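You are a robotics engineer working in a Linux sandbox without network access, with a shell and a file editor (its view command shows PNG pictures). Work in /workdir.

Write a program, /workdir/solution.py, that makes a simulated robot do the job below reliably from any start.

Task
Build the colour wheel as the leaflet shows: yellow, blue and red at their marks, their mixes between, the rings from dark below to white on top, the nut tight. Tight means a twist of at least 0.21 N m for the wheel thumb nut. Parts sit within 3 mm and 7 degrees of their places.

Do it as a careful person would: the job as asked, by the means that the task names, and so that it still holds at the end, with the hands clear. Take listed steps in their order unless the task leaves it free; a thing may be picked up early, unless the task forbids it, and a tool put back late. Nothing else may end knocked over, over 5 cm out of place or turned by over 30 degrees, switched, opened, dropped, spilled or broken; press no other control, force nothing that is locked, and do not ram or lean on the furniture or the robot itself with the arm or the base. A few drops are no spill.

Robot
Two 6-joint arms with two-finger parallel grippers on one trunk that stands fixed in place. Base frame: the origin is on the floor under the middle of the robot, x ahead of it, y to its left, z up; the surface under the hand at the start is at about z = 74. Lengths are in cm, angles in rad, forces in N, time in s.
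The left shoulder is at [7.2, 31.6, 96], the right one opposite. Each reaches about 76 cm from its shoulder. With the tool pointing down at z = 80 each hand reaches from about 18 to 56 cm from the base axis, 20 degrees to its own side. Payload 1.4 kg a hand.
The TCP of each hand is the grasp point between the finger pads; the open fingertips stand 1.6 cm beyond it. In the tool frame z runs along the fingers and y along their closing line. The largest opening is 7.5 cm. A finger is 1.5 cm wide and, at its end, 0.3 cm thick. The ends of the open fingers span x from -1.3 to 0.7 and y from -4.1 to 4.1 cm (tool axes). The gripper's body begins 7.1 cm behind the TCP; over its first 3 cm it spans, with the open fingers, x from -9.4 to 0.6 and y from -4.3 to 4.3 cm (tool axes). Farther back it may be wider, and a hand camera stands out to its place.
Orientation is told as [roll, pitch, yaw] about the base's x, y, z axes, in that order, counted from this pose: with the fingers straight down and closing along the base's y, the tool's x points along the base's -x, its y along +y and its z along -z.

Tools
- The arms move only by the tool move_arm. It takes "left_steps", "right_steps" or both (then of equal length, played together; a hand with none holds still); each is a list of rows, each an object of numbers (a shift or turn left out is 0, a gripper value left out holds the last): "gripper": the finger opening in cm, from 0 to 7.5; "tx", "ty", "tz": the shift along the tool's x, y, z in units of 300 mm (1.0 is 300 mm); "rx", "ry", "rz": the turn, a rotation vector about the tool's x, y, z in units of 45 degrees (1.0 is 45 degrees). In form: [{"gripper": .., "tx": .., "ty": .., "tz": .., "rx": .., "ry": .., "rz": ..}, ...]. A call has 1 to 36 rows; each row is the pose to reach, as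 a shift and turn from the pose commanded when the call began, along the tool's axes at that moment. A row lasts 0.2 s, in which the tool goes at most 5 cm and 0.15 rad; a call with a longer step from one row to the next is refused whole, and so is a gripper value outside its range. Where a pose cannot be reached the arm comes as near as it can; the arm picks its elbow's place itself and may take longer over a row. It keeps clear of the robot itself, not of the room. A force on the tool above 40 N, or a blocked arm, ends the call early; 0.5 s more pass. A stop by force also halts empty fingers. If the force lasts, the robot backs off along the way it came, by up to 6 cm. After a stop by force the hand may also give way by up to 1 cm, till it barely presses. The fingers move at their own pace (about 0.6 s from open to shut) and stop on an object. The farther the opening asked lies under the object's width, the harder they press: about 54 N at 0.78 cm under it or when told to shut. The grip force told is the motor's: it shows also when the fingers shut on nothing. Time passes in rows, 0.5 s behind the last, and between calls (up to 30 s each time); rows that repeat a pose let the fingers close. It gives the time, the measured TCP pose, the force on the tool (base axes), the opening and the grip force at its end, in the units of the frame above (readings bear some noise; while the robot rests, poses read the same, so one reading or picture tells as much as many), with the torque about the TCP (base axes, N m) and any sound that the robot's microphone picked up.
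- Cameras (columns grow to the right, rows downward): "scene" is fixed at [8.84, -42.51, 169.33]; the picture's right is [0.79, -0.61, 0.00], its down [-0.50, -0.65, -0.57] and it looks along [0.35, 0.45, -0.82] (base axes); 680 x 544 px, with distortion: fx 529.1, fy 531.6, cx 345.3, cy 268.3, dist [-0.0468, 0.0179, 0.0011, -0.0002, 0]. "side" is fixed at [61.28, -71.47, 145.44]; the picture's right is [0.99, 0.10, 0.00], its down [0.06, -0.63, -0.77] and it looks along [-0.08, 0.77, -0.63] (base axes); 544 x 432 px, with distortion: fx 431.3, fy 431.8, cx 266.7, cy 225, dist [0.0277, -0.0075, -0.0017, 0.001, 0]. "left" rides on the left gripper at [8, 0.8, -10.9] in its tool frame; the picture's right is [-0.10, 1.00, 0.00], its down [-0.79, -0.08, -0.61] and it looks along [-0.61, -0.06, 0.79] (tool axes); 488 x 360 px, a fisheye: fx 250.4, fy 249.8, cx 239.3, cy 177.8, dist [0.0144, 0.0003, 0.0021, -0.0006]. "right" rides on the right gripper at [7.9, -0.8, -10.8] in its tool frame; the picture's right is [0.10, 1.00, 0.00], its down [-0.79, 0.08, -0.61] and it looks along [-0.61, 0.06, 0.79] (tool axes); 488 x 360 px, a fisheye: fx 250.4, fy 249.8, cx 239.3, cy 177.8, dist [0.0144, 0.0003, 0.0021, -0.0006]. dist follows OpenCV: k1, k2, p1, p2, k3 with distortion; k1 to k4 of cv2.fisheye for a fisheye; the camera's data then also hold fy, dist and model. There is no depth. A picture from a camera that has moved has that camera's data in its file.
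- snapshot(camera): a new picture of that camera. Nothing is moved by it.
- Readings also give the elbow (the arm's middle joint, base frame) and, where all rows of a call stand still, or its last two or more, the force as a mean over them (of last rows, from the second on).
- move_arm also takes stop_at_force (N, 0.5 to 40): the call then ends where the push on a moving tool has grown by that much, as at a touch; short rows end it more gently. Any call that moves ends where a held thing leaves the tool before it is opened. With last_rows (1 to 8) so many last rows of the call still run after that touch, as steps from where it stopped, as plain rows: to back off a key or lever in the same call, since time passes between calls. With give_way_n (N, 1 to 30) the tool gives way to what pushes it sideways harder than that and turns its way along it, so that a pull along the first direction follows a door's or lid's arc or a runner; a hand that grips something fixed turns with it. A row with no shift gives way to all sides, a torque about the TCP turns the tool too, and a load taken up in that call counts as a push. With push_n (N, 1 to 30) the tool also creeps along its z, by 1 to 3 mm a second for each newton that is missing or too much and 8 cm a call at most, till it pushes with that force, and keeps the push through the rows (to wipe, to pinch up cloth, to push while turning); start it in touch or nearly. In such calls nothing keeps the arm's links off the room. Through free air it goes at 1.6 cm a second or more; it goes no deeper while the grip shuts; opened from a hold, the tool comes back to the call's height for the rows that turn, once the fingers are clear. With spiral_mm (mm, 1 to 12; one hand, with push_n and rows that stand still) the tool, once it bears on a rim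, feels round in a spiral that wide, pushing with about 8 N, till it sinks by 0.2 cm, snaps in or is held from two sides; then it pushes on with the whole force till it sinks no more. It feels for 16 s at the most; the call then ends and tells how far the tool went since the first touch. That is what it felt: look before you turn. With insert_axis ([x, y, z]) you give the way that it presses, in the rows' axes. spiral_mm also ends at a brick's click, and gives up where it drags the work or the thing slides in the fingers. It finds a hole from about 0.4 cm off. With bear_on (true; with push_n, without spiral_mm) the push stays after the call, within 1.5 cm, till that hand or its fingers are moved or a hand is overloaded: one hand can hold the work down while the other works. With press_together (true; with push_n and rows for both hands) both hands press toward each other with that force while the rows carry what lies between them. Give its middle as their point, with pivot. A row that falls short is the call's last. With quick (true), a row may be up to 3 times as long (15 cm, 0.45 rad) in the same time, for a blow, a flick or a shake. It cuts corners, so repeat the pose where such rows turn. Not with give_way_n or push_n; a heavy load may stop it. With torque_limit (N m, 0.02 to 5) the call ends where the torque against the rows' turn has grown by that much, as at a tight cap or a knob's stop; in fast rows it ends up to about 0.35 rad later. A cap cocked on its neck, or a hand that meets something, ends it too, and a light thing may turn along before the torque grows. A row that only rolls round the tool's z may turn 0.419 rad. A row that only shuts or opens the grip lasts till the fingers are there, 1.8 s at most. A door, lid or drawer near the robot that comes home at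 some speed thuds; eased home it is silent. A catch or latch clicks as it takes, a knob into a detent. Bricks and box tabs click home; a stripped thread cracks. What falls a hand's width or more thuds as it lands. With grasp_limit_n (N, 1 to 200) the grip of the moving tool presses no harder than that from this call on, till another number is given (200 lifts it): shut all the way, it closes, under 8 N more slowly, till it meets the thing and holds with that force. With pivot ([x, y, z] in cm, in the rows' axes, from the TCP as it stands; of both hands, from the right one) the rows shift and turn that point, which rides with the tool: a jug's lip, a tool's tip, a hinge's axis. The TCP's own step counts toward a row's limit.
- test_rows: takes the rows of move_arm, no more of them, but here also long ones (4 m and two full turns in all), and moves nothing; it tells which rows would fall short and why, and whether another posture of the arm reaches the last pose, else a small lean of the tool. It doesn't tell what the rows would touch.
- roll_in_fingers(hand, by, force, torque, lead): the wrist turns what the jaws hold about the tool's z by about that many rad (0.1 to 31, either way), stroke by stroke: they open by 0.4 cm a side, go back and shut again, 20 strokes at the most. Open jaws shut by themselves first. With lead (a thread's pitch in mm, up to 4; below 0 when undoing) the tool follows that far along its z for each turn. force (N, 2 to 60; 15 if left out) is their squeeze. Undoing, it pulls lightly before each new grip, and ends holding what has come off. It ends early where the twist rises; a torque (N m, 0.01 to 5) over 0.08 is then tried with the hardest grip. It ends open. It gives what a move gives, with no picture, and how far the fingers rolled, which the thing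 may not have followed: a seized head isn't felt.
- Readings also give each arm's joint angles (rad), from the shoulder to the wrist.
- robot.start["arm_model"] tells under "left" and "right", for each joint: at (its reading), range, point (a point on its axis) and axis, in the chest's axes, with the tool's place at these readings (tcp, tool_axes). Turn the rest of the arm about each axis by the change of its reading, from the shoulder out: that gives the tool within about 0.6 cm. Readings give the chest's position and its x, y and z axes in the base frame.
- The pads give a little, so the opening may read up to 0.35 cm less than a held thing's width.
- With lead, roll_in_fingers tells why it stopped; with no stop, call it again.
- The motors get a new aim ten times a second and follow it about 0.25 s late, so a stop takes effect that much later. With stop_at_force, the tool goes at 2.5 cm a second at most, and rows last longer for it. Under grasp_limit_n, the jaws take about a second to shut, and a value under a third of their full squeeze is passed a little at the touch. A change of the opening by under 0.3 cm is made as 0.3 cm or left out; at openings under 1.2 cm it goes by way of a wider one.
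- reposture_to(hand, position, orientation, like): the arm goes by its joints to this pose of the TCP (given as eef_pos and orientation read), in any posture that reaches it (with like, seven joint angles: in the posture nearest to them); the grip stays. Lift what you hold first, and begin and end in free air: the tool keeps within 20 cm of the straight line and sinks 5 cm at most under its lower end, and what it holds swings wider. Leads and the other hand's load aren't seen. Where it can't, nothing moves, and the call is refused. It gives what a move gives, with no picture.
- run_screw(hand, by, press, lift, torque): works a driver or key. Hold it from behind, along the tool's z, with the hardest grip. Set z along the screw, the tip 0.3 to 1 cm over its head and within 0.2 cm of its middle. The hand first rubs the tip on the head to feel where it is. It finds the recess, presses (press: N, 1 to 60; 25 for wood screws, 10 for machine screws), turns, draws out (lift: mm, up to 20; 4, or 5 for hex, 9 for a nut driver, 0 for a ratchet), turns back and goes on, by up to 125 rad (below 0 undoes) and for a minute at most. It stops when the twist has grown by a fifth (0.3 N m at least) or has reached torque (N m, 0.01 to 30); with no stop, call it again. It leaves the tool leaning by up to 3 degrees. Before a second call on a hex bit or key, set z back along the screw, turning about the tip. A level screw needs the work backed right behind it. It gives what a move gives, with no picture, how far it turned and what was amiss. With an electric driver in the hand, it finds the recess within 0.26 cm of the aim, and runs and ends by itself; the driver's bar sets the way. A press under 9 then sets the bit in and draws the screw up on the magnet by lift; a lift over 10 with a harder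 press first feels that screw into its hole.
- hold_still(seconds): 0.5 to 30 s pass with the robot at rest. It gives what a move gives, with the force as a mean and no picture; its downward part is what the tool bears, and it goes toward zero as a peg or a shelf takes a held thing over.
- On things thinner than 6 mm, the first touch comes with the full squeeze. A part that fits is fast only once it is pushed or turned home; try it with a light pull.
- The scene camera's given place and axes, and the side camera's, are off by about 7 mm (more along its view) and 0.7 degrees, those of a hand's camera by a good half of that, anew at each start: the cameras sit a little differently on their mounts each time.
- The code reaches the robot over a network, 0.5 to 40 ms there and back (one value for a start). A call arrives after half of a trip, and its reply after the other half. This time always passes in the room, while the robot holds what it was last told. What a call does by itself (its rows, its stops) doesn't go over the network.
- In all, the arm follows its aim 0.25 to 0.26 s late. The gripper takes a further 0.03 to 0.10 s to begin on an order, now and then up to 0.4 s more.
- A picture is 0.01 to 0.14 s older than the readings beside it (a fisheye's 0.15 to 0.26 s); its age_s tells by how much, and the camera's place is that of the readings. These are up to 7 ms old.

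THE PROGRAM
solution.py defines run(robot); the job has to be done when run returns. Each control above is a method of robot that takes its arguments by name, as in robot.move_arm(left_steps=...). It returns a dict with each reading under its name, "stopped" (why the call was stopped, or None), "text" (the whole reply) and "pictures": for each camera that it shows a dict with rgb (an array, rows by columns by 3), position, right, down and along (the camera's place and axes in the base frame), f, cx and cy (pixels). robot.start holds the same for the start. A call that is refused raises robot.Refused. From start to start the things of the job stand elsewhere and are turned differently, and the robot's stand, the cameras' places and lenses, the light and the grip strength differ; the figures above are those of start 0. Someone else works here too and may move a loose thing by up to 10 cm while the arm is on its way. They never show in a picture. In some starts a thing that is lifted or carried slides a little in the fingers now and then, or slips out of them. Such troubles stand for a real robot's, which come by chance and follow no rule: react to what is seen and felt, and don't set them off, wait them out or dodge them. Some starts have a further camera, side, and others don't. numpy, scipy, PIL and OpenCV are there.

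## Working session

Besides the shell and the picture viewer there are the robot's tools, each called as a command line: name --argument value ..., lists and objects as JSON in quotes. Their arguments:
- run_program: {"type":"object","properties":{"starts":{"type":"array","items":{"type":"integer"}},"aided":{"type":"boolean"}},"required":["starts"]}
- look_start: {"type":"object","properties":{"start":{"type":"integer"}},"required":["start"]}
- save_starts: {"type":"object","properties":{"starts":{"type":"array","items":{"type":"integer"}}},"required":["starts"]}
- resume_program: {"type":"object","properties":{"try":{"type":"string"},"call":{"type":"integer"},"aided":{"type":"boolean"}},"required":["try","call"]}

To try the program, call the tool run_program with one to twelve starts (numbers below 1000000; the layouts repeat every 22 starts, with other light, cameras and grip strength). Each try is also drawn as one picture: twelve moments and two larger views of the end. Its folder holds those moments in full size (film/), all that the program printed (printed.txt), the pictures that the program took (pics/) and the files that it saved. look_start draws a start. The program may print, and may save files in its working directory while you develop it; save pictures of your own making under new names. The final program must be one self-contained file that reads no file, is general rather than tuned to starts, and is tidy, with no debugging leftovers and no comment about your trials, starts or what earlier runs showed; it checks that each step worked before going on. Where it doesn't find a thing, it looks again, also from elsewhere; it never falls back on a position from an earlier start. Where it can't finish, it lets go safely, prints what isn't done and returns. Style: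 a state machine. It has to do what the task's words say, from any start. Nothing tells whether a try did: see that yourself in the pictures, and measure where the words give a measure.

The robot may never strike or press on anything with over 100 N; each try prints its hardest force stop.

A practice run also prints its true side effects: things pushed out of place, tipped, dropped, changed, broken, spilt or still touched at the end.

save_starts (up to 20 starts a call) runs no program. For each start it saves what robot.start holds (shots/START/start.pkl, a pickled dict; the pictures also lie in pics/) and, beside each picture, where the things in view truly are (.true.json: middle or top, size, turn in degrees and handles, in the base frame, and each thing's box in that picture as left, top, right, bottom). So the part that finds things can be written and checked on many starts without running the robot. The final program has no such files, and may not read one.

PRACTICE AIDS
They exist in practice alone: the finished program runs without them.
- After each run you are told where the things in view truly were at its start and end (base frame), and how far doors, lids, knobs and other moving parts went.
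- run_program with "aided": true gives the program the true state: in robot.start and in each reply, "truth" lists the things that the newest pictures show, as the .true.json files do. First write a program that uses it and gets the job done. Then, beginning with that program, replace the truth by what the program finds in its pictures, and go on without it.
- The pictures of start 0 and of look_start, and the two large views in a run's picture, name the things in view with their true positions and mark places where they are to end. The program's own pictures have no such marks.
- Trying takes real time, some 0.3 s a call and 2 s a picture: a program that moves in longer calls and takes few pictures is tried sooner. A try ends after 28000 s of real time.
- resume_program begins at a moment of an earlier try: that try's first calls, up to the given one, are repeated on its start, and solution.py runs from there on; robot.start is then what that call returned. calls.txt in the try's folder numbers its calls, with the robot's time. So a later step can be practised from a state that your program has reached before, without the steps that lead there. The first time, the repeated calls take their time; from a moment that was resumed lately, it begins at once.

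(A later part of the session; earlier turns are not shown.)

```bash
cd /workdir; ls; ls src dev runs; wc -l src/*.py; cat src/p1_geom.py
```

```text
dev
pics
runs
shots
solution.py
src
start0
v
dev:
D.pkl
base.py
cal.pkl
cal2.pkl
cal3.pkl
cam0.py
col0.pkl
col0.py
col1.py
e1.py
e2.py
e3.py
e4.py
e5.py
fing.pkl
fing.py
kin0.py
lib0.py
mont.py
o1
o2
t1.py
t10.py
t11.py
t12.py
t13.py
t14.py
t14b.py
t2.py
t3.py
t4.py
t5.py
t6.py
t7.py
trk0.py

runs:
002_start0
003_start0
004_start0
005_start1
005_start4
005_start9
006_start0
006_start1
006_start2
006_start3
006_start4
006_start5

src:
p1_geom.py
p2_shapes.py
p3_find.py
p4_arm.py
p5_plan.py
  207 src/p1_geom.py
  306 src/p2_shapes.py
  155 src/p3_find.py
  185 src/p4_arm.py
  107 src/p5_plan.py
  960 total
"""Builds the colour wheel: twelve blocks on their pegs, five rings on the post, the nut tight.

Lengths are in cm and angles in rad. Poses are 4 x 4 matrices in the robot's base frame.
"""
import math
from collections import namedtuple

import cv2
import numpy as np
from scipy.optimize import least_squares, linear_sum_assignment
from scipy.spatial import ConvexHull
from scipy.spatial.transform import Rotation

cv2.setNumThreads(1)

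# ---------------------------------------------------------------------------- geometry

DEG = math.pi / 180
EX, EY, UP = np.eye(3)
inv = np.linalg.inv
norm = np.linalg.norm


def unit(v):
    return np.asarray(v, float) / (norm(v, axis=-1, keepdims=True) + 1e-12)


def wrap(angle):
    return (angle + math.pi) % (2 * math.pi) - math.pi


def rot(vector):
    return cv2.Rodrigues(np.asarray(vector, float))[0]


def rotvec(R):
    return Rotation.from_matrix(R).as_rotvec()


def pose(R=None, p=(0, 0, 0)):
    T = np.eye(4)
    if R is not None:
        T[:3, :3] = R
    T[:3, 3] = p
    return T


def turn(vector):
    return pose(rot(vector))


def shift(vector):
    return pose(p=vector)


def apply(T, points):
    return np.asarray(points, float) @ T[:3, :3].T + T[:3, 3]


def nudge(T, step):
    """T shifted by step[:3] and turned about its own origin by step[3:], in base axes."""
    return pose(rot(step[3:]) @ T[:3, :3], T[:3, 3] + step[:3])


def offset(T, origin):
    """The step that nudges origin to T."""
    return np.r_[T[:3, 3] - origin[:3, 3], rotvec(T[:3, :3] @ origin[:3, :3].T)]


def heading(v):
    return math.atan2(v[1], v[0])


def upright(p, yaw):
    return pose(rot(UP * yaw), p)


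def tilt_of(T):
    return math.acos(min(1.0, abs(T[2, 2])))


# ---------------------------------------------------------------------------- arm kinematics
# Joints: azimuth, shoulder, elbow, wrist pitch, wrist swing, roll.

SHOULDER = {'left': np.array([6.0, 30.0, 96.0]), 'right': np.array([6.0, -30.0, 96.0])}
SIDE = {'left': 1, 'right': -1}
Q_MIN = np.array([-2.583, -1.536, 0.035, -1.536, 0.035, -2.059])
Q_MAX = np.array([2.583, 2.059, 3.054, 1.536, 3.107, 2.059])
UPPER_ARM, FOREARM, FOREARM_BEND = 26.4, math.hypot(24.5, 6), math.atan2(6, 24.5)
TOOL_DOWN = np.diag([-1.0, 1.0, -1.0])


def chain(hand, q):
    """The tool's pose, and a point and the direction of each joint's axis."""
    base = rot(UP * q[0])
    fore = base @ rot(EY * (q[1] + q[2] - math.pi / 2))
    wrist = base @ rot(EY * (q[1] + q[2] + q[3] - math.pi))
    swung = wrist @ rot(EX * (math.pi / 2 - q[4]))
    palm = swung @ rot(UP * -q[5])
    p1 = SHOULDER[hand] + 2 * base[:, 0]
    p2 = p1 + base @ [UPPER_ARM * math.sin(q[1]), 0, UPPER_ARM * math.cos(q[1])]
    p3 = p2 + fore @ [24.5, 0, 6]
    p4 = p3 - 7.4 * wrist[:, 2]
    points = np.array([SHOULDER[hand], p1, p2, p3, p4, p4])
    axes = np.array([UP, base[:, 1], base[:, 1], base[:, 1], -wrist[:, 0], -swung[:, 2]])
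    return pose(palm @ TOOL_DOWN, p4 + palm @ [-4.4, 0, -16.63]), points, axes


def forward(hand, q):
    return chain(hand, q)[0]


def jacobian(hand, q):
    T, points, axes = chain(hand, q)
    return np.c_[np.cross(axes, T[:3, 3] - points), axes].T


def inverse(hand, T):
    """Joint angles for a pose, and by how much the arm could still stretch."""
    wrist = apply(T, [-4.4, 0, -16.63]) - SHOULDER[hand]
    azimuth = heading(wrist)
    palm = rot(UP * -azimuth) @ T[:3, :3] @ TOOL_DOWN
    pitch, swing = math.atan2(palm[0, 2], palm[2, 2]), math.asin(max(-1.0, min(1.0, palm[1, 2])))
    roll = -heading(rot(EX * swing) @ rot(EY * -pitch) @ palm[:, 0])
    x = math.hypot(wrist[0], wrist[1]) + 7.4 * math.sin(pitch) - 2
    z = wrist[2] + 7.4 * math.cos(pitch)
    span = math.hypot(x, z)
    cosine = (span ** 2 - UPPER_ARM ** 2 - FOREARM ** 2) / (2 * UPPER_ARM * FOREARM)
    bend = math.acos(max(-1.0, min(1.0, cosine)))
    shoulder = math.atan2(x, z) - math.atan2(FOREARM * math.sin(bend), UPPER_ARM + FOREARM * math.cos(bend))
    elbow = bend + FOREARM_BEND
    q = np.array([azimuth, shoulder, elbow, pitch + math.pi - shoulder - elbow, swing + math.pi / 2, roll])
    return q, UPPER_ARM + FOREARM - span


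def tool_axes(azimuth, lean, roll=0.0):
    """Fingers down, leaning outward along the azimuth, then rolled."""
    return rot(UP * azimuth) @ rot(EY * -lean) @ rot(UP * roll) @ TOOL_DOWN


# ---------------------------------------------------------------------------- pictures

GAMMA = 2.2


def sample(image, uv):
    """Bilinear lookup of an array of pixel positions."""
    flat = uv.reshape(-1, 2).astype(np.float32)
    grid = np.r_[flat, np.zeros((-len(flat) % 512, 2), np.float32)].reshape(-1, 512, 2)
    values = cv2.remap(image, grid, None, cv2.INTER_LINEAR, borderMode=cv2.BORDER_REPLICATE)
    return values.reshape((-1,) + image.shape[2:])[:len(flat)].reshape(uv.shape[:-1] + image.shape[2:])


class View:
    """A picture with its lens, its camera's pose and a mask of what shows nothing of the scene."""

    def __init__(self, picture):
        self.rgb = np.asarray(picture['rgb'])
        u, _, vt = np.linalg.svd(np.array([picture['right'], picture['down'], picture['along']], float).T)
        self.T = pose(u @ vt, picture['position'])
        self.focal = np.array([picture['f'], picture.get('fy', picture['f'])])
        self.centre = np.array([picture['cx'], picture['cy']])
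        self.dist = np.r_[picture.get('dist', []), np.zeros(5)]
        self.fisheye = picture.get('model') == 'fisheye'
        self.blind = np.ones(self.rgb.shape[:2], np.float32)
        self.blind[3:-3, 3:-3] = 0
        if self.fisheye:
            y, x = np.indices(self.blind.shape)
            self.blind[np.hypot(x - self.centre[0], y - self.centre[1]) > 1.03 * self.focal[0]] = 1
        self.balance(np.array([205.0, 197.0, 180.0]))

    def balance(self, white):
        """Scales the colours so that the wheel's white face reads (1, 1, 1)."""
        image = (self.rgb / white).astype(np.float32)
        self.light = cv2.GaussianBlur(image ** GAMMA, (0, 0), 0.6)
        self.hsv = cv2.cvtColor(cv2.GaussianBlur(image, (0, 0), 0.85), cv2.COLOR_RGB2HSV)

    @property
    def eye(self):
        return self.T[:3, 3]

    def lens(self, X):
        """Pixels of points given in the camera's axes."""
        k = self.dist
        if self.fisheye:
            radius = np.hypot(X[..., 0], X[..., 1]) + 1e-9
            angle = np.arctan2(radius, X[..., 2])
            a2 = np.minimum(angle ** 2, 2.0)
            gain = angle * (1 + a2 * (k[0] + a2 * (k[1] + a2 * (k[2] + a2 * k[3])))) / radius
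            return X[..., :2] * gain[..., None] * self.focal + self.centre
        depth = np.maximum(X[..., 2], 1.0)
        x, y = X[..., 0] / depth, X[..., 1] / depth
        r2 = np.minimum(x * x + y * y, 1.5)
        gain = 1 + r2 * (k[0] + r2 * (k[1] + r2 * k[4]))
        return np.stack([x * gain + 2 * k[2] * x * y + k[3] * (r2 + 2 * x * x),
                         y * gain + k[2] * (r2 + 2 * y * y) + 2 * k[3] * x * y], -1) * self.focal + self.centre

    def project(self, points):
        return self.lens((np.asarray(points, float) - self.eye) @ self.T[:3, :3])

    def cover(self, points, grow):
        """Marks the convex outline of these points as blind."""
        mask = np.zeros(self.blind.shape, np.uint8)
        outline = cv2.convexHull(self.project(points).round().astype(np.int32))
        cv2.fillConvexPoly(mask, outline, 1)
        cv2.polylines(mask, [outline], True, 1, 2 * grow + 1)
        self.blind[mask > 0] = 1
```

```bash
cd /workdir; cat src/p2_shapes.py
```

```text
# ---------------------------------------------------------------------------- shapes

# Colours against the wheel's white: hue and its tolerance (degrees), ranges of saturation and of value.
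COLOURS = {
    'yellow': (53, 7, 0.50, 1.1, 0.2, 2.0), 'lime': (74, 12, 0.40, 1.1, 0.14, 2.0),
    'green': (133, 25, 0.33, 1.1, 0.08, 2.0), 'teal': (184, 18, 0.30, 1.1, 0.10, 2.0),
    'blue': (221, 10, 0.35, 1.1, 0.10, 2.0), 'indigo': (242, 11, 0.25, 1.1, 0.08, 2.0),
    'violet': (275, 17, 0.30, 1.1, 0.08, 2.0), 'magenta': (327, 15, 0.35, 1.1, 0.12, 2.0),
    'red': (357.5, 7.5, 0.42, 1.1, 0.12, 2.0), 'vermilion': (11.5, 7, 0.50, 1.1, 0.16, 2.0),
    'orange': (26, 7, 0.56, 1.1, 0.25, 2.0), 'amber': (41, 7, 0.56, 1.1, 0.25, 2.0),
    'black': (0, 999, -0.2, 0.36, 0.01, 0.45), 'umber': (23, 10, 0.24, 0.72, 0.08, 0.70),
    'ochre': (36, 8, 0.47, 0.95, 0.22, 2.0), 'sand': (39, 10, 0.22, 0.55, 0.3, 2.0),
    'white': (0, 999, -0.2, 0.16, 0.50, 2.0), 'nut': (46, 16, 0.16, 1.1, 0.12, 2.0),
    'peg': (30, 20, 0.22, 1.1, 0.15, 2.0), 'board': (0, 999, -0.2, 0.17, 0.30, 2.0),
}


def likeness(hsv, colour):
    """How well pixels match a colour, from 0 to 1."""
    hue, tolerance, pale, strong, dark, bright = colour
    off = ((hsv[..., 0] - hue + 180) % 360 - 180) / tolerance
    saturation = np.minimum(hsv[..., 1] - pale, strong - hsv[..., 1]) / 0.12
    value = np.minimum(hsv[..., 2] / dark - 1, 1 - hsv[..., 2] / bright) / 0.25
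    return np.clip(saturation + 0.5, 0, 1) * np.clip(value + 0.5, 0, 1) / (1 + off ** 4)


# What an edge looks like: the border of a colour, the same but also a fold within it,
# darker on its left, lighter on its left, a thin printed line.
BORDER, FOLD, DARK, LIGHT, LINE = range(5)
EDGE = np.dtype([('point', float, 3), ('along', float, 3), ('left', float, 3), ('right', float, 3),
                 ('kind', int), ('colour', float, 6)])


def edge(a, b, count, kind, left=UP, right=-UP, colour='white'):
    """Samples along an edge, with the normals of the faces to its left and right."""
    a, b = np.asarray(a, float), np.asarray(b, float)
    samples = np.zeros(count, EDGE)
    share = (np.arange(count) + 1) / (count + 1) if count > 1 else np.array([0.3])
    samples['point'], samples['along'] = a + share[:, None] * (b - a), unit(b - a)
    samples['left'], samples['right'], samples['kind'], samples['colour'] = left, right, kind, COLOURS[colour]
    return samples


def loop(corners, z, spacing, kind, up=1, colour='white'):
    """Samples round an outline drawn anticlockwise on a face that looks up or down."""
    corners = np.c_[corners, np.full(len(corners), z)][::up]
    return np.concatenate([edge(a, b, max(1, round(norm(b - a) / spacing)), kind, UP * up, -UP * up, colour)
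                           for a, b in zip(corners, np.roll(corners, -1, 0))])


def circle(radius, count):
    angles = np.arange(count) * 2 * math.pi / count
    return np.c_[np.cos(angles), np.sin(angles)] * radius * (1 + (math.pi / count) ** 2 / 2.4)


def oblong(x, half_x, half_y):
    return np.array([[x - half_x, -half_y], [x + half_x, -half_y], [x + half_x, half_y], [x - half_x, half_y]])


def extrude(outline, low, high):
    return np.array([[x, y, z] for z in (low, high) for x, y in outline])


def planes(points):
    equations = ConvexHull(points).equations
    return equations[np.unique(equations.round(4), axis=0, return_index=True)[1]]


class Shape:
    """Edge samples, and the convex solids that can hide them."""

    def __init__(self, edges, solids=()):
        self.edges, self.solids = np.concatenate(edges), list(solids)

    def moved(self, T):
        edges = self.edges.copy()
        edges['point'] = apply(T, edges['point'])
        for field in ('along', 'left', 'right'):
            edges[field] = edges[field] @ T[:3, :3].T
        return Shape([edges], [solid @ inv(T) for solid in self.solids])

    def __add__(self, other):
        return Shape([self.edges, other.edges], self.solids + other.solids)

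    def hidden(self, eye):
        rays, hidden = self.edges['point'] - eye, np.zeros(len(self.edges), bool)
        for solid in self.solids:
            rate = rays @ solid[:, :3].T + 1e-9
            crossing = -(solid[:, :3] @ eye + solid[:, 3] + 0.02) / rate
            hidden |= np.where(rate < 0, crossing, 0).max(1) < np.where(rate > 0, crossing, 1).min(1).clip(None, 1)
        return hidden

    def seen(self, eye):
        """The samples in sight, each running with the face that shows on its left."""
        edges = self.edges[~self.hidden(eye)]
        sight = unit(eye - edges['point'])
        left, right = (sight * edges['left']).sum(1), (sight * edges['right']).sum(1)
        folded = (left > 0) & (right > 0)
        edges['along'][left <= 0] *= -1
        edges['kind'][(edges['kind'] == FOLD) & ~folded] = BORDER
        flat = (edges['left'] * edges['right']).sum(1) < -0.99
        return edges[np.where(flat, left > 0.1, np.where(folded, (edges['kind'] == FOLD) &
                                                         (np.minimum(left, right) > 0.12), (left > 0) | (right > 0)))]


def prism(outline, low, high, spacing, colour, kind=FOLD, top=True):
    edges, corners = [], np.c_[outline, np.zeros(len(outline))]
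    normals = unit(np.cross(np.roll(corners, -1, 0) - corners, UP))
    for i, (a, b) in enumerate(zip(corners, np.roll(corners, -1, 0))):
        count = max(1, round(norm(b - a) / spacing))
        if top:
            edges.append(edge(a + UP * high, b + UP * high, count, kind, UP, normals[i], colour))
        edges.append(edge(b + UP * low, a + UP * low, count, kind, -UP, normals[i], colour))
        edges.append(edge(a + UP * low, a + UP * high, max(2, round((high - low) / spacing)),
                          kind if len(outline) == 4 else BORDER, normals[i - 1], normals[i], colour))
    return Shape(edges, [planes(extrude(outline, low, high))])


TABLE_Z, BOARD_Z, DISC_Z = 74.0, 75.2, 76.9
BOARD_HALF = np.array([16.0, 43.2])
DISC_RADIUS, INNER_RADIUS, PEG_RADIUS, PEG_HEIGHT, POST_HEIGHT = 13.0, 6.23, 8.25, 1.35, 9.5
HUES = ['yellow', 'lime', 'green', 'teal', 'blue', 'indigo',
        'violet', 'magenta', 'red', 'vermilion', 'orange', 'amber']
RINGS = ['black', 'umber', 'ochre', 'sand', 'white']
LEAFLET_ORDER = ['red', 'blue', 'yellow', 'orange', 'violet', 'green',
                 'indigo', 'teal', 'lime', 'amber', 'vermilion', 'magenta'] + RINGS + ['nut']
WEDGE = math.tan(15 * DEG)


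class Part:
    """A block, a ring or the nut: its shape about its middle, its seat on the wheel, and where it is."""

    def __init__(self, name):
        self.name, self.colour, self.round = name, COLOURS[name], name not in HUES
        if self.round:
            self.width, self.height = (3.2, 1.3) if name == 'nut' else (4.4, 1.6)
            outline, hole = circle(self.width / 2, 24), circle(0.42 if name == 'nut' else 0.55, 12)
            self.seat = shift(UP * (1.6 * (RINGS + ['nut']).index(name) + self.height / 2))
        else:
            index = HUES.index(name)
            self.width, self.height = (5.3, 3.9, 4.6, 3.9)[index % 4], 1.8
            half, inner = self.width / 2, INNER_RADIUS * WEDGE - 0.092
            outer = inner + self.width * WEDGE
            outline = np.array([[-half, -inner], [half, -outer], [half, outer], [-half, inner]])
            hole = oblong(2.0 - half, 0.86, 0.46)
            self.seat = turn(UP * -30 * DEG * index) @ shift([INNER_RADIUS + half, 0, 0.9])
        top = self.height / 2
        self.corners = extrude(outline, -top, top)
        self.body = prism(outline, -top, top, 0.5, name)
        self.shape = self.body + Shape([loop(hole, top, 0.3, DARK), loop(hole, -top, 0.3, DARK, -1)])
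        self.T = None
        self.fitted = False


def wheel_shape():
    """The bare base about the middle of its face, the yellow mark along x."""
    post = planes(extrude(circle(0.45, 8), 0, POST_HEIGHT))
    shape = Shape([loop(circle(DISC_RADIUS, 120), 0, 1, LIGHT)], [post])
    for index, name in enumerate(HUES):
        near, far = INNER_RADIUS, INNER_RADIUS + Part(name).width
        edges = [edge([near, -near * WEDGE, 0], [near, near * WEDGE, 0], 5, LINE),
                 edge([far, -far * WEDGE, 0], [far, far * WEDGE, 0], 9, LINE),
                 edge([near, near * WEDGE, 0], [near + 3.9, (near + 3.9) * WEDGE, 0], 5, LINE)]
        if index % 4 == 0:
            edges.append(loop([[11.7, -1.8], [12.7, -1.55], [12.7, 1.55], [11.7, 1.8]], 0, 0.5, BORDER, colour=name))
        peg = prism(oblong(PEG_RADIUS, 0.8, 0.4), 0, 1.2, 0.5, 'peg', BORDER, top=False)
        shape += (Shape(edges) + peg).moved(turn(UP * -30 * DEG * index))
    return shape


# One finger in tool axes, y counted outward from the pad: its outline as the hand camera sees it, and its bulk.
FINGER = np.array([[-3.98, 0.11, -2.55], [-0.42, 0, 1.62], [0.87, 0.07, 1.62], [0.86, 0.66, -1.47], [0.9, 2.09, -5.03]])
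FINGER_TIP = np.array([[0.87, 0, 1.62], [0.87, 0.15, 1.62], [-0.42, 0, 1.62], [-0.42, 0.15, 1.62],
                       [0.86, 0.66, -1.5], [0.86, 0, -1.5], [-3.1, 0.1, -1.5], [-3.1, 0.66, -1.5]])
FINGER_ROOT = np.r_[FINGER_TIP[4:], [[0.9, 2.2, -5], [0.9, 2.6, -7], [0.9, 0.2, -7], [-7, 0.2, -5.8], [-7, 2.6, -7]]]
PALM = np.array([[x, y, z] for x, z in ((0.95, -6.2), (0.95, -10), (-3, -13)) for y in np.linspace(-6, 6, 7)])
MOUNT_AXES = np.array([[-0.0975, -0.787, -0.6095], [0.9952, -0.077, -0.0597], [0, -0.6122, 0.7907]])


def finger_points(points, side, opening):
    return (points + [0, opening / 2, 0]) * [1, side, 1]


def finger_shape(opening):
    edges = []
    for side in (1, -1):
        corners = finger_points(FINGER, side, opening)
        for i, count in enumerate((10, 2, 6, 10)):
            a, b = corners[i:i + 2][::-side]
            edges.append(edge(a, b, count, DARK, EX, -EX))
    return Shape(edges)


def nominal_mount(hand):
    side = SIDE[hand]
    u, _, vt = np.linalg.svd(np.diag([1, side, 1]) @ MOUNT_AXES @ np.diag([side, 1, 1]))
    return pose(u @ vt, [8.02, 0.785 * side, -10.95])


# ---------------------------------------------------------------------------- fitting shapes to pictures

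Fit = namedtuple('Fit', 'T support count')
RANDOM = np.random.default_rng(0)


def outward(view, T, edges):
    """Pixels of edge samples, and the directions to their right."""
    points = apply(T, edges['point'])
    uv = view.project(points)
    along = unit(view.project(points + 0.02 * edges['along'] @ T[:3, :3].T) - uv)
    return uv, along[:, ::-1] * [-1, 1]


def find_edges(view, T, edges, reach):
    """For each sample the best matching edge within reach pixels: its place, normal and weight."""
    uv, normal = outward(view, T, edges)
    steps = np.arange(-math.ceil(reach) - 3, math.ceil(reach) + 3.1, 0.5)
    line = uv[:, None] + steps[:, None] * normal[:, None]
    aside = normal[:, None, ::-1] * [-1, 1]
    light = (sample(view.light, line - aside) + sample(view.light, line) + sample(view.light, line + aside)) / 3
    rgb = light ** (1 / GAMMA)
    like = likeness(cv2.cvtColor(rgb, cv2.COLOR_RGB2HSV), edges['colour'].T[..., None])
    grey, blind = rgb.mean(2), sample(view.blind, line) > 0

    def at(profile, k):
        return profile[:, 6 + k:len(steps) - 6 + k]

    level = at(grey, -2) + at(grey, 2) + 0.1
    change = at(rgb, -2) - at(rgb, 2)
    contrast = norm(at(light, -2) - at(light, 2), axis=2)
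    ridge = 3 * (np.minimum(at(grey, -5), at(grey, 5)) / 2 + (at(grey, -5) + at(grey, 5)) / 4 - at(grey, 0))
    plain = np.ptp(at(rgb, 0), axis=2) < 0.35 * at(rgb, 0).max(2)
    gate = np.choose(edges['kind'][:, None], [
        at(like, -4) * (1 - 0.6 * at(like, 4)), at(like, -4) * at(like, 4),
        change.sum(2) < 0, at(rgb, -2).min(2) > at(rgb, 2).min(2), plain])
    strength = np.where(edges['kind'][:, None] == LINE, ridge, contrast)
    peak = np.zeros(strength.shape, bool)
    peak[:, 1:-1] = (strength[:, 1:-1] >= strength[:, 2:]) & (strength[:, 1:-1] > strength[:, :-2])
    relative = np.where(edges['kind'][:, None] == LINE, ridge, norm(change, axis=2)) / level
    quality = np.clip(relative - 0.04, 0, 0.3) * gate * (peak & ~at(blind, -3) & ~at(blind, 3))
    rows = np.arange(len(edges))
    best = (quality * np.exp(-(at(steps[None], 0) / reach) ** 2)).argmax(1).clip(1, strength.shape[1] - 2)
    before, top, after = (strength[rows, best + k] for k in (-1, 0, 1))
    fine = np.clip((before - after) / (2 * (before - 2 * top + after) - 1e-9), -0.5, 0.5)
    distance = steps[6 + best] + fine / 2
    in_sight = ~blind[:, len(steps) // 2]
    return uv + normal * distance[:, None], normal, np.clip(quality[rows, best] / 0.1, 0, 1) * in_sight, in_sight


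def refine(view, shape, T, spread, prior=None, reaches=(4, 3, 2, 2)):
    """The pose near T that puts the shape's edges on the picture's, weighed against a prior pose."""
    prior = T if prior is None else prior
    stiffness = 1 / np.square(spread)
    for reach in reaches:
        edges = shape.seen(apply(inv(T), view.eye))
        if len(edges) < 4:
            return Fit(T, 0.0, 0)
        target, normal, weight, in_sight = find_edges(view, T, edges, reach)
        for _ in range(3):
            points = apply(T, edges['point'])
            uv = view.project(points)
            error = ((target - uv) * normal).sum(1)
            slope = np.stack([((view.project(points + 0.01 * e) - uv) * normal).sum(1) for e in np.eye(3)], 1) / 0.01
            J = np.c_[slope, np.cross(points - T[:3, 3], slope)]
            w = weight / (1 + (error / (0.35 * reach)) ** 2) ** 2
            T = nudge(T, np.linalg.solve(J.T @ (J * w[:, None]) + np.diag(stiffness),
                                         J.T @ (w * error) - stiffness * offset(T, prior)))
    agreed = weight / (1 + error ** 4)
    counted = in_sight & ((edges['kind'] != FOLD) | (agreed > 0.5))
    return Fit(T, agreed[counted].sum() / max(counted.sum(), 8), int((agreed > 0.3).sum()))


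def search(view, shape, field, T, spread, polarity, pivot=None, blur=(0.5, 0.4, 0.3, 0.2), tries=200):
    """Random search about T for a pose whose edges follow a field; polarity tells by kind which side is high."""
    edges = shape.edges[np.isin(shape.edges['kind'], list(polarity)) & ~shape.hidden(apply(inv(T), view.eye))
                        if len(shape.solids) > 1 else np.isin(shape.edges['kind'], list(polarity))]
    edges = edges[::1 + len(edges) // 160]
    pivot = T[:3, 3] if pivot is None else pivot
    sense = np.array([polarity[kind] for kind in edges['kind']])
    flat = (edges['left'] * edges['right']).sum(1) < -0.99
    layers = np.dstack([field, view.blind]).astype(np.float32)
    pixels_per_cm = view.focal[0] / norm(T[:3, 3] - view.eye)
    mean, covariance = np.zeros(6), np.diag(np.square(spread))
    for index, width in enumerate(blur):
        steps = RANDOM.multivariate_normal(mean, covariance, tries * (3 if index == 0 else 1), method='cholesky')
        steps[0] = mean
        turns = Rotation.from_rotvec(steps[:, 3:]).as_matrix()
        axes = view.T[:3, :3].T @ turns @ T[:3, :3]
        origins = (pivot + turns @ (T[:3, 3] - pivot) + steps[:, :3] - view.eye) @ view.T[:3, :3]
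        points, along, left, right = (edges[name] @ axes.transpose(0, 2, 1)
                                      for name in ('point', 'along', 'left', 'right'))
        points = points + origins[:, None]
        facing = ((points * left).sum(2) < 0) * 1.0 - ((points * right).sum(2) < 0) * ~flat
        uv = view.lens(points)
        normal = unit(view.lens(points + 0.02 * along) - uv)[..., ::-1] * [-1, 1]
        normal *= facing[..., None] * max(1.0, width * pixels_per_cm)
        inside, outside = sample(layers, uv - normal), sample(layers, uv + normal)
        clear = np.clip(1 - 2 * (inside[..., 1] + outside[..., 1]), 0, 1)
        value = np.clip((inside[..., 0] - outside[..., 0]) * sense, -1, 1) * clear + 0.3 * (1 - clear) * abs(facing)
        score = value.sum(1) / (abs(facing).sum(1) + 1) - 0.01 * np.square(steps / spread).sum(1)
        elite = steps[np.argsort(-score)[:max(14, tries // 16)]]
        mean, covariance = elite[:7].mean(0), 1.3 * np.cov(elite.T) + np.diag(np.square(spread)) / 200
    R = rot(elite[0, 3:])
    return pose(R @ T[:3, :3], pivot + R @ (T[:3, 3] - pivot) + elite[0, :3]), score.max()
```

```bash
cd /workdir; cat src/p3_find.py
```

```text
def spread(sideways, vertical, tilt, yaw):
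    return np.array([sideways, sideways, vertical, tilt * DEG, tilt * DEG, yaw * DEG])


def track_wheel(view, shape, T, doubt):
    """The wheel near T; doubt is how far off that may be, in cm."""
    best = refine(view, shape, T, spread(1, 1, 3, 3) * max(doubt, 0.5), reaches=(6, 4, 3, 2, 2))
    whiteness = np.log(view.hsv[..., 2] * (1 - view.hsv[..., 1]) + 0.05) / 0.3
    for _ in range(3 if doubt > 0.5 or best.support < 0.6 else 0):
        guess = search(view, shape, whiteness, T, spread(1, 1, 3.5, 3.5) * max(doubt, 0.4) * 0.7,
                       {LIGHT: 1, BORDER: -1, FOLD: -1}, view.eye, (0.7, 0.55, 0.4, 0.3, 0.2, 0.15), 400)[0]
        best = max(best, refine(view, shape, guess, spread(1, 1, 3, 3) * max(doubt, 0.5), T), key=lambda f: f.support)
        if best.support > 0.7:
            break
    return best


def track_part(view, part, T, doubt, starts=(np.eye(4),), rounds=(0.5, 0.4, 0.3, 0.2)):
    """The part near T, by the best of several ways of lying; doubt is the spread of T."""
    field = likeness(view.hsv, part.colour)
    if part.name in ('white', 'nut', 'sand'):
        field *= np.clip(view.hsv[..., 2], 0, 1.2) ** (3 if part.name == 'white' else 0.5) * 1.3
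    guesses = [search(view, part.shape, field, T @ start, doubt, {BORDER: 1, FOLD: 1, DARK: -1}, blur=rounds)
               for start in starts]
    guesses.sort(key=lambda guess: -guess[1])
    reach = np.clip(0.25 * view.focal[0] / norm(T[:3, 3] - view.eye), 2, 5)
    fits = []
    for guess, _ in guesses[:3]:
        prior = min((T @ start for start in starts), key=lambda P: norm(offset(guess, P)[3:]))
        fits.append(refine(view, part.shape, guess, doubt, prior, (reach, reach * 0.7, 2, 2)))
    return max(fits, key=lambda fit: fit.support)


def ways_of_lying(part):
    return [np.eye(4)] if part.round else [turn(UP * k * 60 * DEG) for k in range(6)]


class TopView:
    """A picture laid out on a level grid over the table."""
    STEP = 0.4

    def __init__(self, view, z):
        x, y = np.meshgrid(np.arange(16, 84, self.STEP), np.arange(-72, 80, self.STEP), indexing='ij')
        self.points = np.stack([x, y, np.full_like(x, z)], -1)
        uv = view.project(self.points)
        self.hsv = cv2.cvtColor(sample(view.light, uv) ** (1 / GAMMA), cv2.COLOR_RGB2HSV)
        self.clear = (sample(view.blind, uv) == 0).astype(np.float32)

    def mean(self, field, inside, size):
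        """The mean of a field over a region, given as a test of x and y, laid about every grid point."""
        steps = np.arange(-round(size / self.STEP), round(size / self.STEP) + 1) * self.STEP
        kernel = inside(*np.meshgrid(steps, steps, indexing='ij')).astype(np.float32)
        return cv2.filter2D((field * self.clear).astype(np.float32), -1, kernel / kernel.sum(),
                            borderType=cv2.BORDER_CONSTANT)

    def band(self, field, inner, outer):
        return self.mean(field, lambda x, y: (np.hypot(x, y) >= inner) & (np.hypot(x, y) <= outer), outer)

    def peaks(self, score, count, floor, apart):
        score, found = score.copy(), []
        while len(found) < count and score.max() > floor:
            found.append(self.points[np.unravel_index(score.argmax(), score.shape)])
            score[norm(self.points - found[-1], axis=2) < apart] = floor
        return found


def white_of(view, wheel):
    """The colour of the wheel's face in this picture, if enough of it shows."""
    uv = view.project(apply(wheel, np.c_[np.r_[circle(4.5, 24), circle(11.9, 36)], np.zeros(60)]))
    colours = sample(view.rgb, uv)[sample(view.blind, uv) == 0].astype(float)
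    if len(colours) < 16:
        return None
    return np.median(colours[colours.min(1) >= np.median(colours.min(1))], 0)


def find_wheel(view, shape):
    """The wheel anywhere on the table: a white disc, turned so that its three marks match."""
    top = TopView(view, DISC_Z)
    white = top.hsv[..., 2] * (1 - top.hsv[..., 1])
    fits = []
    for centre in top.peaks(top.band(white, 0, 12.5) - top.band(white, 13.5, 17), 6, 0.0, 8):
        yaws, marks = np.arange(0, 360, 2) * DEG, 0
        for name in ('yellow', 'blue', 'red'):
            angles = yaws[:, None] + (np.linspace(-6, 6, 5) - 30 * HUES.index(name)) * DEG
            spots = centre + 12.2 * np.stack([np.cos(angles), np.sin(angles), 0 * angles], -1)
            marks = marks + sample(likeness(view.hsv, COLOURS[name]), view.project(spots)).mean(1)
        guess = upright(centre, yaws[np.argmax(marks)])
        fits.append(refine(view, shape, guess, spread(1, 1, 0.8, 5), reaches=(4, 3, 3, 2, 2)))
        if fits[-1].support > 0.5:
            break
    return max(fits, key=lambda fit: fit.support, default=Fit(None, 0.0, 0))


def find_board(view):
    """The grey board under the wheel: the pose of the middle of its top."""
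    top = TopView(view, BOARD_Z)
    grey = likeness(top.hsv, COLOURS['board']) - 0.5

    def inside(x, y, margin=0.0):
        return (abs(x) < BOARD_HALF[0] + margin) & (abs(y) < BOARD_HALF[1] + margin)

    score = (top.mean(grey, lambda x, y: inside(x, y) & ~inside(x, y, -3), 44)
             - top.mean(grey, lambda x, y: inside(x, y, 3) & ~inside(x, y), 47))
    shape = Shape([loop(oblong(0, *BOARD_HALF), 0, 1.5, BORDER, colour='board')])
    return refine(view, shape, shift(top.peaks(score, 1, -9, 1)[0]), spread(1, 0.3, 0.3, 2), reaches=(5, 4, 3, 2))


def floor_under(points, board, margin=0.0):
    local = apply(inv(board), points)
    return np.where((abs(local[..., :2]) < BOARD_HALF + margin).all(-1), BOARD_Z, TABLE_Z)


def face_colour(view, part, T):
    """Hue, saturation and value of the part's upper face."""
    lift = part.height / 2 * np.sign(apply(inv(T), view.eye)[2])
    spots = np.c_[part.corners[:, :2] * 0.72, np.full(len(part.corners), lift)]
    rgb = np.median(sample(view.light, view.project(apply(T, spots))), 0) ** (1 / GAMMA)
    return cv2.cvtColor(rgb[None, None].astype(np.float32), cv2.COLOR_RGB2HSV)[0, 0]


def candidates(view, top, part, board):
    """Fits of the part at the places where its colour stands out, each with a score."""
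    like = likeness(top.hsv, part.colour)
    if part.name == 'white':
        like *= np.clip(top.hsv[..., 2], 0, 1.2) ** 3
    score = top.band(like, 0.7, part.width * 0.4) - 0.8 * top.band(like, part.width * 0.8, part.width * 0.8 + 1)
    if part.round:
        shade = np.log(top.hsv[..., 2] + 0.05)
        score += 0.7 * np.clip(top.band(shade, 0.8, 1.3) - top.band(shade, 0, 0.45), 0, 0.6) * top.band(like, 0.7, 1.5)
    found = []
    for spot in top.peaks(score, 3, max(0.2, 0.55 * score.max()), 3.5):
        z = floor_under(spot + np.c_[circle(2, 8), np.zeros(8)], board).mean() + part.height / 2
        place = view.eye + (spot - view.eye) * (z + part.height / 2 - view.eye[2]) / (spot[2] - view.eye[2])
        fit = track_part(view, part, shift([place[0], place[1], z]), spread(0.8, 0.5, 10, 22), ways_of_lying(part))
        found.append((fit.support * likeness(face_colour(view, part, fit.T), part.colour), fit.T))
    return found


def find_parts(view, parts, board, wheel):
    """Poses by name of those of the parts that the picture shows; no two get the same thing."""
    top = TopView(view, BOARD_Z + 1.3)
    things, scores = [], {}
    for row, part in enumerate(parts):
        for score, T in candidates(view, top, part, board):
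            column = next((i for i, p in enumerate(things) if norm(p - T[:3, 3]) < 3.0), len(things))
            things += [T[:3, 3]] * (column == len(things))
            if score > scores.get((row, column), (0.3,))[0]:
                scores[row, column] = score, T
    table = np.zeros((len(parts), len(things)))
    for key, (score, _) in scores.items():
        table[key] = score
    return {parts[row].name: scores[row, column] for row, column in zip(*linear_sum_assignment(-table))
            if (row, column) in scores}
```

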